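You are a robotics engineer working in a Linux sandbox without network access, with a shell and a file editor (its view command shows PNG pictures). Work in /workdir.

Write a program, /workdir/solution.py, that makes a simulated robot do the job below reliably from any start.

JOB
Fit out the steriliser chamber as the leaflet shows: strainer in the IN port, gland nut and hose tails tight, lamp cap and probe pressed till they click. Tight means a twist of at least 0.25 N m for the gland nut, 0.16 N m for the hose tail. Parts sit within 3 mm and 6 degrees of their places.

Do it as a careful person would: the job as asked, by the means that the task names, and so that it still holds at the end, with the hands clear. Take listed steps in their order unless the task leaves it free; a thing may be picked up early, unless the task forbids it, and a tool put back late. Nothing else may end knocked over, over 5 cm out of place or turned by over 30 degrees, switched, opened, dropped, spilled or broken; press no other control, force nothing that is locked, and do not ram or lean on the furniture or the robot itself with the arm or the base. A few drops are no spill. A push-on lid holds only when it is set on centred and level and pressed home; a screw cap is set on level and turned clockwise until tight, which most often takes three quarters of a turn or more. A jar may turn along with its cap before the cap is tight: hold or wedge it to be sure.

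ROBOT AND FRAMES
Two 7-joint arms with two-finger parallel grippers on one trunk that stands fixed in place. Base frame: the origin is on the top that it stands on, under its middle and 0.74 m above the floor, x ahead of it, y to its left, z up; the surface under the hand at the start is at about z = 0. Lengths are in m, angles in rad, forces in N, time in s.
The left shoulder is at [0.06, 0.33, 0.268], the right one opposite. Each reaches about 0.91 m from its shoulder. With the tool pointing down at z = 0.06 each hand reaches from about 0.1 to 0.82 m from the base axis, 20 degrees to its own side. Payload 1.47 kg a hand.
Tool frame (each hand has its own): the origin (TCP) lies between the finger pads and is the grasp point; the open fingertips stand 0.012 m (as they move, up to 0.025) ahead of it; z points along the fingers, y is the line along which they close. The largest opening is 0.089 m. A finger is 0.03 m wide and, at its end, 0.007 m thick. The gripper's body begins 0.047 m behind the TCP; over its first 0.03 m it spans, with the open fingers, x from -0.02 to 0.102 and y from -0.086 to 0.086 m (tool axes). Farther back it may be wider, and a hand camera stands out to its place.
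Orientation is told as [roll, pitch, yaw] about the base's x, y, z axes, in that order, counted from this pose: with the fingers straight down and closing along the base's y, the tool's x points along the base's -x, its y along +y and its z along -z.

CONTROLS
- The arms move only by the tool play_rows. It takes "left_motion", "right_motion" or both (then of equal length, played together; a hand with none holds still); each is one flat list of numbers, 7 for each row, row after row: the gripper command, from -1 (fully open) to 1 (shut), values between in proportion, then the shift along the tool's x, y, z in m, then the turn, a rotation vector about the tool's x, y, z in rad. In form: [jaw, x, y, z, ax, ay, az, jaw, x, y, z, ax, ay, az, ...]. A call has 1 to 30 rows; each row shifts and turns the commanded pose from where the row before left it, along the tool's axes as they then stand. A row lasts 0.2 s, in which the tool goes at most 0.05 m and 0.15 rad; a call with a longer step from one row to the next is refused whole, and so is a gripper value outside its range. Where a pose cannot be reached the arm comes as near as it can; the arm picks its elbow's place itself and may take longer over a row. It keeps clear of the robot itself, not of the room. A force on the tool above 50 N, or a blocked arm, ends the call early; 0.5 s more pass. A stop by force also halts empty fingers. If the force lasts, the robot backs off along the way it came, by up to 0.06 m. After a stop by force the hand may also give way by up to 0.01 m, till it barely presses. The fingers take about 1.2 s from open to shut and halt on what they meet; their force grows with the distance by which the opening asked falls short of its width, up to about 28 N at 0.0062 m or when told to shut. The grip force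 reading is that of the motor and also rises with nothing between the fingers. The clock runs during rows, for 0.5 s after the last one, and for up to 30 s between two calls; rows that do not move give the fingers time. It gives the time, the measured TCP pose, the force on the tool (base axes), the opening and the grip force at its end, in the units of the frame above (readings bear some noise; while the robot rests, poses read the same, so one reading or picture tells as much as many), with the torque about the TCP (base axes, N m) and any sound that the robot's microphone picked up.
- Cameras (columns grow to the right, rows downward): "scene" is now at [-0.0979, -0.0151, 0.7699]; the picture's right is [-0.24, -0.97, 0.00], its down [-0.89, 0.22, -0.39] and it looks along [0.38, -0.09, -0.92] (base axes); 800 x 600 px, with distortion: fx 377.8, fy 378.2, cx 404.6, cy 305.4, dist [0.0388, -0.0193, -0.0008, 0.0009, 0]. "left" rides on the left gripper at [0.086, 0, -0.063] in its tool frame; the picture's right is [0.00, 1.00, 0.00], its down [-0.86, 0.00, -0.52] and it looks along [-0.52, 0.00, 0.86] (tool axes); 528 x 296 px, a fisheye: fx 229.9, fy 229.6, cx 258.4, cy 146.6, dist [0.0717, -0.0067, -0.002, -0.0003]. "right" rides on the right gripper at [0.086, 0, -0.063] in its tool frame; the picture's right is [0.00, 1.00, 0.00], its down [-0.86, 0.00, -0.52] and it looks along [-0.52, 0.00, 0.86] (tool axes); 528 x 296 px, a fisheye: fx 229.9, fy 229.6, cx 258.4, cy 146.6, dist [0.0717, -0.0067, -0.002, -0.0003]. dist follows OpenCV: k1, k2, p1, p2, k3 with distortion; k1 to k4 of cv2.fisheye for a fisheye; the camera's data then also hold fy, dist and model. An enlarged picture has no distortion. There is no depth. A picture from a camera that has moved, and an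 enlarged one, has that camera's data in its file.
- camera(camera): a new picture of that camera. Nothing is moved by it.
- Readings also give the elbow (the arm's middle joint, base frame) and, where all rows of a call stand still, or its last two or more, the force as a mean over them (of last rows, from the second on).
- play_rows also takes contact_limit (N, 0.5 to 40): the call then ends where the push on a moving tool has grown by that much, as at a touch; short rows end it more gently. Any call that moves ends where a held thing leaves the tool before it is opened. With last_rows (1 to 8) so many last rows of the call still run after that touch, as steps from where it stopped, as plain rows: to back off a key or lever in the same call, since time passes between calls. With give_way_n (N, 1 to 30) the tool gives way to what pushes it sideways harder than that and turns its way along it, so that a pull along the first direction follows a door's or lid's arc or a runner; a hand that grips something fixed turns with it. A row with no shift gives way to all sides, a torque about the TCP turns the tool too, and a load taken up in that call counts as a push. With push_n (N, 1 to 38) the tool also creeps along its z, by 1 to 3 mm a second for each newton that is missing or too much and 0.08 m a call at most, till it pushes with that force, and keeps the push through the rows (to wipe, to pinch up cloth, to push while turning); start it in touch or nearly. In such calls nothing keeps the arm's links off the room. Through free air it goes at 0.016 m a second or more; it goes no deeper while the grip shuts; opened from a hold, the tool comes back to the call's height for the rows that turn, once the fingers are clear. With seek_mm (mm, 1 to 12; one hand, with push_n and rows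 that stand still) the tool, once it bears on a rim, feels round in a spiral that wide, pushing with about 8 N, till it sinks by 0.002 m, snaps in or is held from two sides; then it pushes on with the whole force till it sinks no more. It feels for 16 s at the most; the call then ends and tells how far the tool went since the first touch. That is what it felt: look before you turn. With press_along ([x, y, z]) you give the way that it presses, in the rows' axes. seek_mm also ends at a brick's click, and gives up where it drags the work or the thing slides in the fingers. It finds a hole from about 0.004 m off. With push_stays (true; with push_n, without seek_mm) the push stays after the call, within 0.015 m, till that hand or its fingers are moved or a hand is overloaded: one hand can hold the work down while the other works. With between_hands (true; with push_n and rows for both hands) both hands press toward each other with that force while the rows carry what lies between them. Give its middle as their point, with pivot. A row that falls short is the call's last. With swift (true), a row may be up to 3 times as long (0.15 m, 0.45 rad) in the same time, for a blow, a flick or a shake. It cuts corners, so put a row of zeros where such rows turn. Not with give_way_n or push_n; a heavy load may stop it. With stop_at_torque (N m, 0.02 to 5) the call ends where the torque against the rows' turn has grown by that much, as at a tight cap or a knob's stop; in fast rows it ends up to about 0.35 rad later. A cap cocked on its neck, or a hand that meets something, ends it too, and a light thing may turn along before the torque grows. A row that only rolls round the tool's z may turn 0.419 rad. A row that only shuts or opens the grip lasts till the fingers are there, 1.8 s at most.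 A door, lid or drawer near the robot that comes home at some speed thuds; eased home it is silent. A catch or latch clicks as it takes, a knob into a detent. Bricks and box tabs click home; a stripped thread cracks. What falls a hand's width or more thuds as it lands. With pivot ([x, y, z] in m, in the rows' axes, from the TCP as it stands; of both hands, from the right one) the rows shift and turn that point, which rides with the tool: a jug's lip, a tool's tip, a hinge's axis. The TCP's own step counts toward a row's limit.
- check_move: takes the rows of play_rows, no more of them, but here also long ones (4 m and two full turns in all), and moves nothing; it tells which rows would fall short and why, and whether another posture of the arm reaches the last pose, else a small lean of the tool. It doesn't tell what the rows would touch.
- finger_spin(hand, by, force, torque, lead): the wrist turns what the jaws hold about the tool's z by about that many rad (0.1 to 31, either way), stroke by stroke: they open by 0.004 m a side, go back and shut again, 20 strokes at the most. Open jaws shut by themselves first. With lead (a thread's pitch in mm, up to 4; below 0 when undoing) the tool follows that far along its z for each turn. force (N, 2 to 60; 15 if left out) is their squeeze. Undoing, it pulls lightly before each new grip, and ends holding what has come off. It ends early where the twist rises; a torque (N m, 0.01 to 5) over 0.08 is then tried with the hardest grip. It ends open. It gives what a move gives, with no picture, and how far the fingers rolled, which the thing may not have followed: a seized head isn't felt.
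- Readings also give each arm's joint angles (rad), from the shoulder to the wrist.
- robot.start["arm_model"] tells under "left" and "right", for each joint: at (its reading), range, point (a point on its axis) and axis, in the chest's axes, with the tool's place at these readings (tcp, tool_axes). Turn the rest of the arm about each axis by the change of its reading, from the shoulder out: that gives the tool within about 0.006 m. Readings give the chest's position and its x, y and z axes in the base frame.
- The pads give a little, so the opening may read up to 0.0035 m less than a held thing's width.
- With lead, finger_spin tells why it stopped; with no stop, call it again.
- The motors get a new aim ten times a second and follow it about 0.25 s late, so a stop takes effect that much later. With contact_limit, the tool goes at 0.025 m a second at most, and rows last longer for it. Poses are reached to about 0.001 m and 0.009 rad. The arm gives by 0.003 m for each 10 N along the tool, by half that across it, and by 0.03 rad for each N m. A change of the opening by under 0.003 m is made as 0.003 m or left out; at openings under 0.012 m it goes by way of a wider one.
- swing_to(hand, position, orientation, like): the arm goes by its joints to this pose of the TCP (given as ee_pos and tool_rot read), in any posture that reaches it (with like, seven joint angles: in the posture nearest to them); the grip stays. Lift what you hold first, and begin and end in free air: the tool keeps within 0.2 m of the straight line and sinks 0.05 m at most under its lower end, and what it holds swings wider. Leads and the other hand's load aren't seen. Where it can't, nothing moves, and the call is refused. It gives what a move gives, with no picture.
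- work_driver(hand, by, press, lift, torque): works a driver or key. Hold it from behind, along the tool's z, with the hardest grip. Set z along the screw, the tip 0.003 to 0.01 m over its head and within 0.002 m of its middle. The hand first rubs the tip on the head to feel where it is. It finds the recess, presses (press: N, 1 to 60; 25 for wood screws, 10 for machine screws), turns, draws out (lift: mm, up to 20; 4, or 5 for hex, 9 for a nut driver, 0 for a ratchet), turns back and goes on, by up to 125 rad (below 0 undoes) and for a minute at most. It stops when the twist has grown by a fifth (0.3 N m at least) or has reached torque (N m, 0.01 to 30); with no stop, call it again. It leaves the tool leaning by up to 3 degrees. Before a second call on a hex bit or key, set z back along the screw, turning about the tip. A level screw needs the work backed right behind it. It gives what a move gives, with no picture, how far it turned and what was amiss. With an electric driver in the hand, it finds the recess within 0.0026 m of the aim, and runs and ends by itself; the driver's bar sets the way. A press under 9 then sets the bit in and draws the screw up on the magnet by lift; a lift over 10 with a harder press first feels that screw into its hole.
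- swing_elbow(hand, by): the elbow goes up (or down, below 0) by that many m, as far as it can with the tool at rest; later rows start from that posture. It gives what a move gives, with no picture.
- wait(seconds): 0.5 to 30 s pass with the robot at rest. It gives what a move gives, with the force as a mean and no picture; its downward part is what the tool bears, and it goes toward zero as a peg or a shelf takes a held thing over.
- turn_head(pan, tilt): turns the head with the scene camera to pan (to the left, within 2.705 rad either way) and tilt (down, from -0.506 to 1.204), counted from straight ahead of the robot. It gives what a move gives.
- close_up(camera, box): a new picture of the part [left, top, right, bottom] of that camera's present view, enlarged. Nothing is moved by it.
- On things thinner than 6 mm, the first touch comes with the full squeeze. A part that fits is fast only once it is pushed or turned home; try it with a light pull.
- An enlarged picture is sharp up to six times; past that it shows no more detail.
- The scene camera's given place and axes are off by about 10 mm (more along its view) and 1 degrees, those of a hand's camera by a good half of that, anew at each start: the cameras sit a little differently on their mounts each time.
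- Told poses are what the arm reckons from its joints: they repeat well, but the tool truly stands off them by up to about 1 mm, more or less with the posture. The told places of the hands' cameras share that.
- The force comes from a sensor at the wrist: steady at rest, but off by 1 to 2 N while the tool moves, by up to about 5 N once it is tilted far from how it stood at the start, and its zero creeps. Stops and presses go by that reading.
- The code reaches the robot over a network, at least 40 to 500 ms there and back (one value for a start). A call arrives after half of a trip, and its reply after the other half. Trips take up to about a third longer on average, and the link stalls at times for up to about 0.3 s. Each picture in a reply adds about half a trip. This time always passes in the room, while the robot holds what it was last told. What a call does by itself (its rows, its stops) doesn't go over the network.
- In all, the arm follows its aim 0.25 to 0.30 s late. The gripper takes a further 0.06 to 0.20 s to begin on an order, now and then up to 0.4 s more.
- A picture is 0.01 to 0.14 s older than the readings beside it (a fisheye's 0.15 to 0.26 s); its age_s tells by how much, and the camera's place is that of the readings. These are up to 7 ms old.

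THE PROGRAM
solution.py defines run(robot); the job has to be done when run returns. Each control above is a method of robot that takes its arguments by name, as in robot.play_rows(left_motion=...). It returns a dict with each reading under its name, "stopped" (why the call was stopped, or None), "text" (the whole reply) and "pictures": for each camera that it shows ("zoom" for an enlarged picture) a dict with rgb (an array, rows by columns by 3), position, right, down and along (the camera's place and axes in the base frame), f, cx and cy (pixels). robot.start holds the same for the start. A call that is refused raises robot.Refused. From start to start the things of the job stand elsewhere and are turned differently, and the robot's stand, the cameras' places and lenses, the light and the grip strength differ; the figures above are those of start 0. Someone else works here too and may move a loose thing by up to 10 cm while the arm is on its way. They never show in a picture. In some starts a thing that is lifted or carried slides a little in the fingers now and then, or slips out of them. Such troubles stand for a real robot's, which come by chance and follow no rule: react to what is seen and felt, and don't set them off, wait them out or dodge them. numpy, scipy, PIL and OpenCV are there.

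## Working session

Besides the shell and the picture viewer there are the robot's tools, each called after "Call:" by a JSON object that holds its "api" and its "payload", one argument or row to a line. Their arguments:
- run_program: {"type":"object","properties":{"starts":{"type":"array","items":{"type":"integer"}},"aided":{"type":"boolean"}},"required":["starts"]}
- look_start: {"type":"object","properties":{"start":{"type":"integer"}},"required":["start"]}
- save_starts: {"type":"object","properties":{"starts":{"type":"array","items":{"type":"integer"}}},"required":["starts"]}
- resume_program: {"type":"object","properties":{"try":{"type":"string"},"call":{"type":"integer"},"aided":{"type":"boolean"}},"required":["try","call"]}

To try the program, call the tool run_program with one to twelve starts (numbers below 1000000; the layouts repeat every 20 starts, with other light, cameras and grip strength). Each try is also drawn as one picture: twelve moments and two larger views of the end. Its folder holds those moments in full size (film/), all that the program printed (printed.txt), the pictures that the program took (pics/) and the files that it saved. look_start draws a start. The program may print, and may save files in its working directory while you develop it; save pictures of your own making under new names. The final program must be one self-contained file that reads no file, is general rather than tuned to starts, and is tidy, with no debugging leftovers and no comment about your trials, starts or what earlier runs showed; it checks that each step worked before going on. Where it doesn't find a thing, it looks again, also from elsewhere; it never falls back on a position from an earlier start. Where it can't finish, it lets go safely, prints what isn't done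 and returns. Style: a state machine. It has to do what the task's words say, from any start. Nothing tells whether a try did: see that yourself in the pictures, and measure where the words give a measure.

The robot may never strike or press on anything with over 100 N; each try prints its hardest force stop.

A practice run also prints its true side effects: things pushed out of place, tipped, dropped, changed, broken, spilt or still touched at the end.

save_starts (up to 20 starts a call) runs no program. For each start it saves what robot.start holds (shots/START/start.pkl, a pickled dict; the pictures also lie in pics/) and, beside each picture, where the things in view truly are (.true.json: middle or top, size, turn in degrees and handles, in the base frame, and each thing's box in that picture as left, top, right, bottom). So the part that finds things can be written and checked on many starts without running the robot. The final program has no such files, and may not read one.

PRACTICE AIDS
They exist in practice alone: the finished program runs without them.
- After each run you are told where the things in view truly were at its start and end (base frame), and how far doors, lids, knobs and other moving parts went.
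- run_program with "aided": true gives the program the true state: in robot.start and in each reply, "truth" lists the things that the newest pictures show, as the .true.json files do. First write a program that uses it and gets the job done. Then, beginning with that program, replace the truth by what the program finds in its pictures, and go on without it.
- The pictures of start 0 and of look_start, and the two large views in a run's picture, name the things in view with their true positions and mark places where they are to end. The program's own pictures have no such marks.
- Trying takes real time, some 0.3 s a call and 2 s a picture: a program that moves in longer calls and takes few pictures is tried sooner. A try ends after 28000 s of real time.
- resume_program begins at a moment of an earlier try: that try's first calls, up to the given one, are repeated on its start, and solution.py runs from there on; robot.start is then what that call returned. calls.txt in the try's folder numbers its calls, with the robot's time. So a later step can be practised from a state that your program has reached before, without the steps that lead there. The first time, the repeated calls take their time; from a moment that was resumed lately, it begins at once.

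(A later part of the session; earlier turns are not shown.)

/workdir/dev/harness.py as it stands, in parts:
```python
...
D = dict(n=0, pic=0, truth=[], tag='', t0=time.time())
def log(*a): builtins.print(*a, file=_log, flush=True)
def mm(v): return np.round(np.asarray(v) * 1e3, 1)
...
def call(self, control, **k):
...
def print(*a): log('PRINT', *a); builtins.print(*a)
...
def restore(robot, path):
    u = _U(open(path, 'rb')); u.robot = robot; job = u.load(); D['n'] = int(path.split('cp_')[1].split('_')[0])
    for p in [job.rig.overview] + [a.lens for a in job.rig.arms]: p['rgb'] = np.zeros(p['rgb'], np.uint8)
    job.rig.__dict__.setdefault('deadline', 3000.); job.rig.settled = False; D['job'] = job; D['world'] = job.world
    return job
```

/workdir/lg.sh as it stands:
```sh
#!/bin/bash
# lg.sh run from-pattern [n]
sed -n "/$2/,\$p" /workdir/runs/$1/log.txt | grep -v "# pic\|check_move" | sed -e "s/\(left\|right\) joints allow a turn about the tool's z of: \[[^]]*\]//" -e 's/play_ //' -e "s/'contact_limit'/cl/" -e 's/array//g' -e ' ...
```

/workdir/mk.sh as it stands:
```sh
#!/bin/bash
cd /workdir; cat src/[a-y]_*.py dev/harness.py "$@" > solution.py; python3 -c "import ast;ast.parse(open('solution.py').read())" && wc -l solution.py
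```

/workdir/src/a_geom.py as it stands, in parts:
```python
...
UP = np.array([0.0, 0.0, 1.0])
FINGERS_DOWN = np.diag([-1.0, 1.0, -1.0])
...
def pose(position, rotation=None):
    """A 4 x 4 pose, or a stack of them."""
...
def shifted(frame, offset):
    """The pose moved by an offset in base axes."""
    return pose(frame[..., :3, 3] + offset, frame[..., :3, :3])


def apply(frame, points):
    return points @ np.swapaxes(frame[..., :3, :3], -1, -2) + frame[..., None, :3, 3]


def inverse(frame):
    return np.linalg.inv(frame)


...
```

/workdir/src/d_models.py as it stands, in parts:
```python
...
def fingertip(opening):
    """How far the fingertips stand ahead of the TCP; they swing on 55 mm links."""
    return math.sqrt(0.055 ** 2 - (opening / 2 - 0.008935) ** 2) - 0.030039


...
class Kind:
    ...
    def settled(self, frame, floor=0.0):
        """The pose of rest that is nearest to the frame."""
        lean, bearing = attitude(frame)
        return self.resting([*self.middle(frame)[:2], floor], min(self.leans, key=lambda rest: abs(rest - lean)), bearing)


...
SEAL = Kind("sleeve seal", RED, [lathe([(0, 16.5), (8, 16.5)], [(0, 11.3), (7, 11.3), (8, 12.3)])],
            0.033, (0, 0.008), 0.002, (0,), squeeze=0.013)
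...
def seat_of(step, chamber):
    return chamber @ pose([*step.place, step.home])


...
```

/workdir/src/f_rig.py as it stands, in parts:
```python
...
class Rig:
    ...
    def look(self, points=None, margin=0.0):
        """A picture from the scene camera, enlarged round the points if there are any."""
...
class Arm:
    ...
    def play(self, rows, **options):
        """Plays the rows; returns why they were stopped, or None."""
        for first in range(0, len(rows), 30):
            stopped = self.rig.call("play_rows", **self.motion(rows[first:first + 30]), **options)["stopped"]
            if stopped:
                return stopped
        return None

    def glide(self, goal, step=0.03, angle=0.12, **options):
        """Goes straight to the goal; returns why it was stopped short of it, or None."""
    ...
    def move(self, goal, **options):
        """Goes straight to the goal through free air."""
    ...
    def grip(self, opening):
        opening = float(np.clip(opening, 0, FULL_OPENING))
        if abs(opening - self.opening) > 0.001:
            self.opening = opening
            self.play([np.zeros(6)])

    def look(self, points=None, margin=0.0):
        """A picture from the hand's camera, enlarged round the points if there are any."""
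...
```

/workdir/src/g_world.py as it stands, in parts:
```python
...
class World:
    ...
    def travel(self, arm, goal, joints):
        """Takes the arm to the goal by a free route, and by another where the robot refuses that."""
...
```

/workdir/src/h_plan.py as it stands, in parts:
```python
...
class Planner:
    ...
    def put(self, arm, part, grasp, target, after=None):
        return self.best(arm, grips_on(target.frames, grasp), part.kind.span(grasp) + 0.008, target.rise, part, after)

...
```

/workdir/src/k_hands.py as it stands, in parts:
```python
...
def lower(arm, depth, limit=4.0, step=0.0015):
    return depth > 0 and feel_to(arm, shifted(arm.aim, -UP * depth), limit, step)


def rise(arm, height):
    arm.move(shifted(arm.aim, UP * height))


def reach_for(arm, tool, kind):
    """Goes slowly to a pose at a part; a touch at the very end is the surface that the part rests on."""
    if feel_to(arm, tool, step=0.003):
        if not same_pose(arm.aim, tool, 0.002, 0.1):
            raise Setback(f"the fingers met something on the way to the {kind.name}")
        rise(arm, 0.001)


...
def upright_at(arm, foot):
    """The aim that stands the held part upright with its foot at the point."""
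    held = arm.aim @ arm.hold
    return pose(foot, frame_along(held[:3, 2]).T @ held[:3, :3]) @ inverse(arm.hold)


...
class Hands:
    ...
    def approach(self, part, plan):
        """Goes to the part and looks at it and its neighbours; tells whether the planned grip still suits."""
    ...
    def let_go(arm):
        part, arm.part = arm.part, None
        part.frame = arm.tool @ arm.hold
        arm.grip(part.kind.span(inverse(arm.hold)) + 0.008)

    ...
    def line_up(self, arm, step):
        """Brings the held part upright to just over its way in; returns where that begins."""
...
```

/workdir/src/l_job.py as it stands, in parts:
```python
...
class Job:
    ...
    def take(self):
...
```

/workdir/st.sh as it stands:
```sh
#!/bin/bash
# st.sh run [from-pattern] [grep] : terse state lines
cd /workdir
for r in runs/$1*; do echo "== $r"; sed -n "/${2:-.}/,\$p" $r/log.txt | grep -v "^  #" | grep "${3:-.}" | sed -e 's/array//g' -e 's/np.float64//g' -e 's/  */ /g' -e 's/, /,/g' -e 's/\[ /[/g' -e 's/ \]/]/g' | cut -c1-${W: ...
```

```bash
cd /workdir && cat > dev/x0.py <<'EOF'

D['limit'] = 3000
def truth(arm, look=True):
    if look: arm.look(apply(arm.aim, UP[None] * 0.02), 0.04)
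    t = [t for t in D['truth'] if t['name'] == 'sleeve seal']; s = [t for t in D['truth'] if t['name'] == 'quartz sleeve']
    D['seal'] = t and t[0]
    return t and f"{mm(t[0]['centre']).astype(int).tolist()} {t[0]['tilt']}deg w{arm.width * 1e3:.1f}"
def relift(job):
    arm, step, part, hands = job.arm, job.step, job.part, job.hands
    seat = seat_of(step, arm.chamber)
    tool = pose(seat[:3, 3] + UP * (0.0015 + fingertip(0.03)), arm.aim[:3, :3])
    reach_for(arm, tool, SEAL)
    arm.grip(0.031)
    for _ in range(3): arm.glide(shifted(tool, UP * 0.016), step=0.002)
    arm.rig.call('wait', seconds=1); a = truth(arm)
    arm.grip(0.020)
    arm.part, arm.hold = part, inverse(tool) @ pose(seat[:3, 3], tool[:3, :3] @ FINGERS_DOWN)
    arm.glide(shifted(tool, UP * 0.028)); log('   relift', a, '|', truth(arm))
    return arm.holding
def circle(arm, radius, turns, depth):
    a = np.arange(1, 8 * turns + 1) * np.pi / 4
    pts = np.c_[radius * np.cos(a), radius * np.sin(a), depth * a / a[-1]]
    pts = np.vstack([[0, 0, 0], pts, [0, 0, depth]])
    arm.play([np.r_[d, 0, 0, 0] for d in np.diff(pts, axis=0)])
    arm.aim = arm.aim @ pose([0, 0, depth])
def light_take(job, gap):
    arm, step, part, hands, eyes, plan = job.arm, job.step, job.part, job.hands, job.eyes, job.plan
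    job.world.travel(arm, plan.take.above, plan.take.joints)
    arm.glide(plan.take.tool, step=0.006, contact_limit=3); hands.let_go(arm); arm.grip(0.045)
    part.frame = SEAL.settled(part.frame); arm.move(plan.take.above)
    assert hands.approach(part, plan)
    reach_for(arm, plan.take.tool, SEAL)
    arm.grip(0.036)
    if lower(arm, 0.006, 2.5, 0.0007): rise(arm, 0.0012)
    arm.grip(gap)
    arm.part, arm.hold = part, inverse(plan.grasp)
    arm.move(plan.take.above, step=0.012)
    a = truth(arm)
    job.world.travel(arm, plan.put.above, plan.put.joints)
    return a + ' > ' + truth(arm)
EOF
cat > dev/x1.py <<'EOF'
def run(robot):
    job = restore(robot, '/workdir/runs/032_start8/cp_102_insert.pkl')
    arm, step, part, hands, eyes = job.arm, job.step, job.part, job.hands, job.eyes
    for trial in range(4):
        out = [light_take(job, 0.032)]
        if D['seal']['centre'][2] < 0.1: print(out); return
        mouth = hands.line_up(arm, step)
        arm.move(upright_at(arm, mouth + UP * 0.0005)); out.append(truth(arm))
        arm.move(shifted(arm.aim, UP * -0.002), step=0.0005); out.append(truth(arm))
        circle(arm, 0.001, 2, 0.001); out.append(truth(arm))
        circle(arm, 0.0007, 2, 0.004); out.append(truth(arm))
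        hands.let_go(arm); out.append(truth(arm))
        print(trial, ' | '.join(out))
        if D['seal']['centre'][2] > 0.1105 or not relift(job): return
EOF
./mk.sh dev/x0.py dev/x1.py
```

```text
2576 solution.py
```

Call:
{"api": "resume_program", "payload": {
  "try": "032_start8",
  "call": 102,
  "aided": true
}}

```text
start 8: the program ran to its end; ended at 269 s after 53 calls; force stops 0; side effects: none; picture: runs/037_start8/film.png
truly, at the start (base frame, m): quartz sleeve middle [0.36, 0.262, 0.056], turned -83.0 degrees; sleeve seal middle [0.169, -0.3, 0.004], turned 54.0 degrees; purple lamp middle [0.367, 0.208, 0.065], turned -83.0 degrees; inlet strainer middle [0.221, -0.093, 0.016], turned 134.0 degrees; gland nut middle [0.117, -0.209, 0.011], turned -179.0 degrees; lamp cap middle [0.379, -0.461, 0.016], turned 150.0 degrees; hose tail middle [0.434, -0.31, 0.016], turned -58.0 degrees; hose tail middle [0.344, -0.573, 0.016], turned 80.0 degrees; temperature probe middle [0.239, 0.08, 0.01], turned 111.0 degrees; lamp block middle [0.369, 0.188, 0.014], turned -83.0 degrees; leaflet middle [0.618, -0.114, 0.133], turned -89.0 degrees
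truly, at the end (base frame, m): quartz sleeve middle [0.37, -0.12, 0.068], turned -173.0 degrees; sleeve seal middle [0.369, -0.12, 0.109], turned 33.0 degrees; purple lamp middle [0.367, 0.208, 0.065], turned -83.0 degrees; inlet strainer middle [0.221, -0.093, 0.016], turned 134.0 degrees; gland nut middle [0.117, -0.209, 0.011], turned -179.0 degrees; lamp cap middle [0.379, -0.461, 0.016], turned 150.0 degrees; hose tail middle [0.434, -0.31, 0.016], turned -58.0 degrees; hose tail middle [0.344, -0.573, 0.016], turned 80.0 degrees; temperature probe middle [0.239, 0.08, 0.01], turned 111.0 degrees; leaflet middle [0.618, -0.114, 0.133], turned -89.0 degrees; lamp block middle [0.369, 0.188, 0.014], turned -83.0 degrees
0 [321, -360, 80] 0deg w32.6 > [369, -120, 137] 0deg w32.6 | [370, -120, 122] 0deg w32.6 | [370, -120, 120] 0deg w32.6 | [370, -120, 118] 0deg w32.6 | [370, -120, 115] 0deg w32.6 | [370, -120, 109] 0deg w40.6
```

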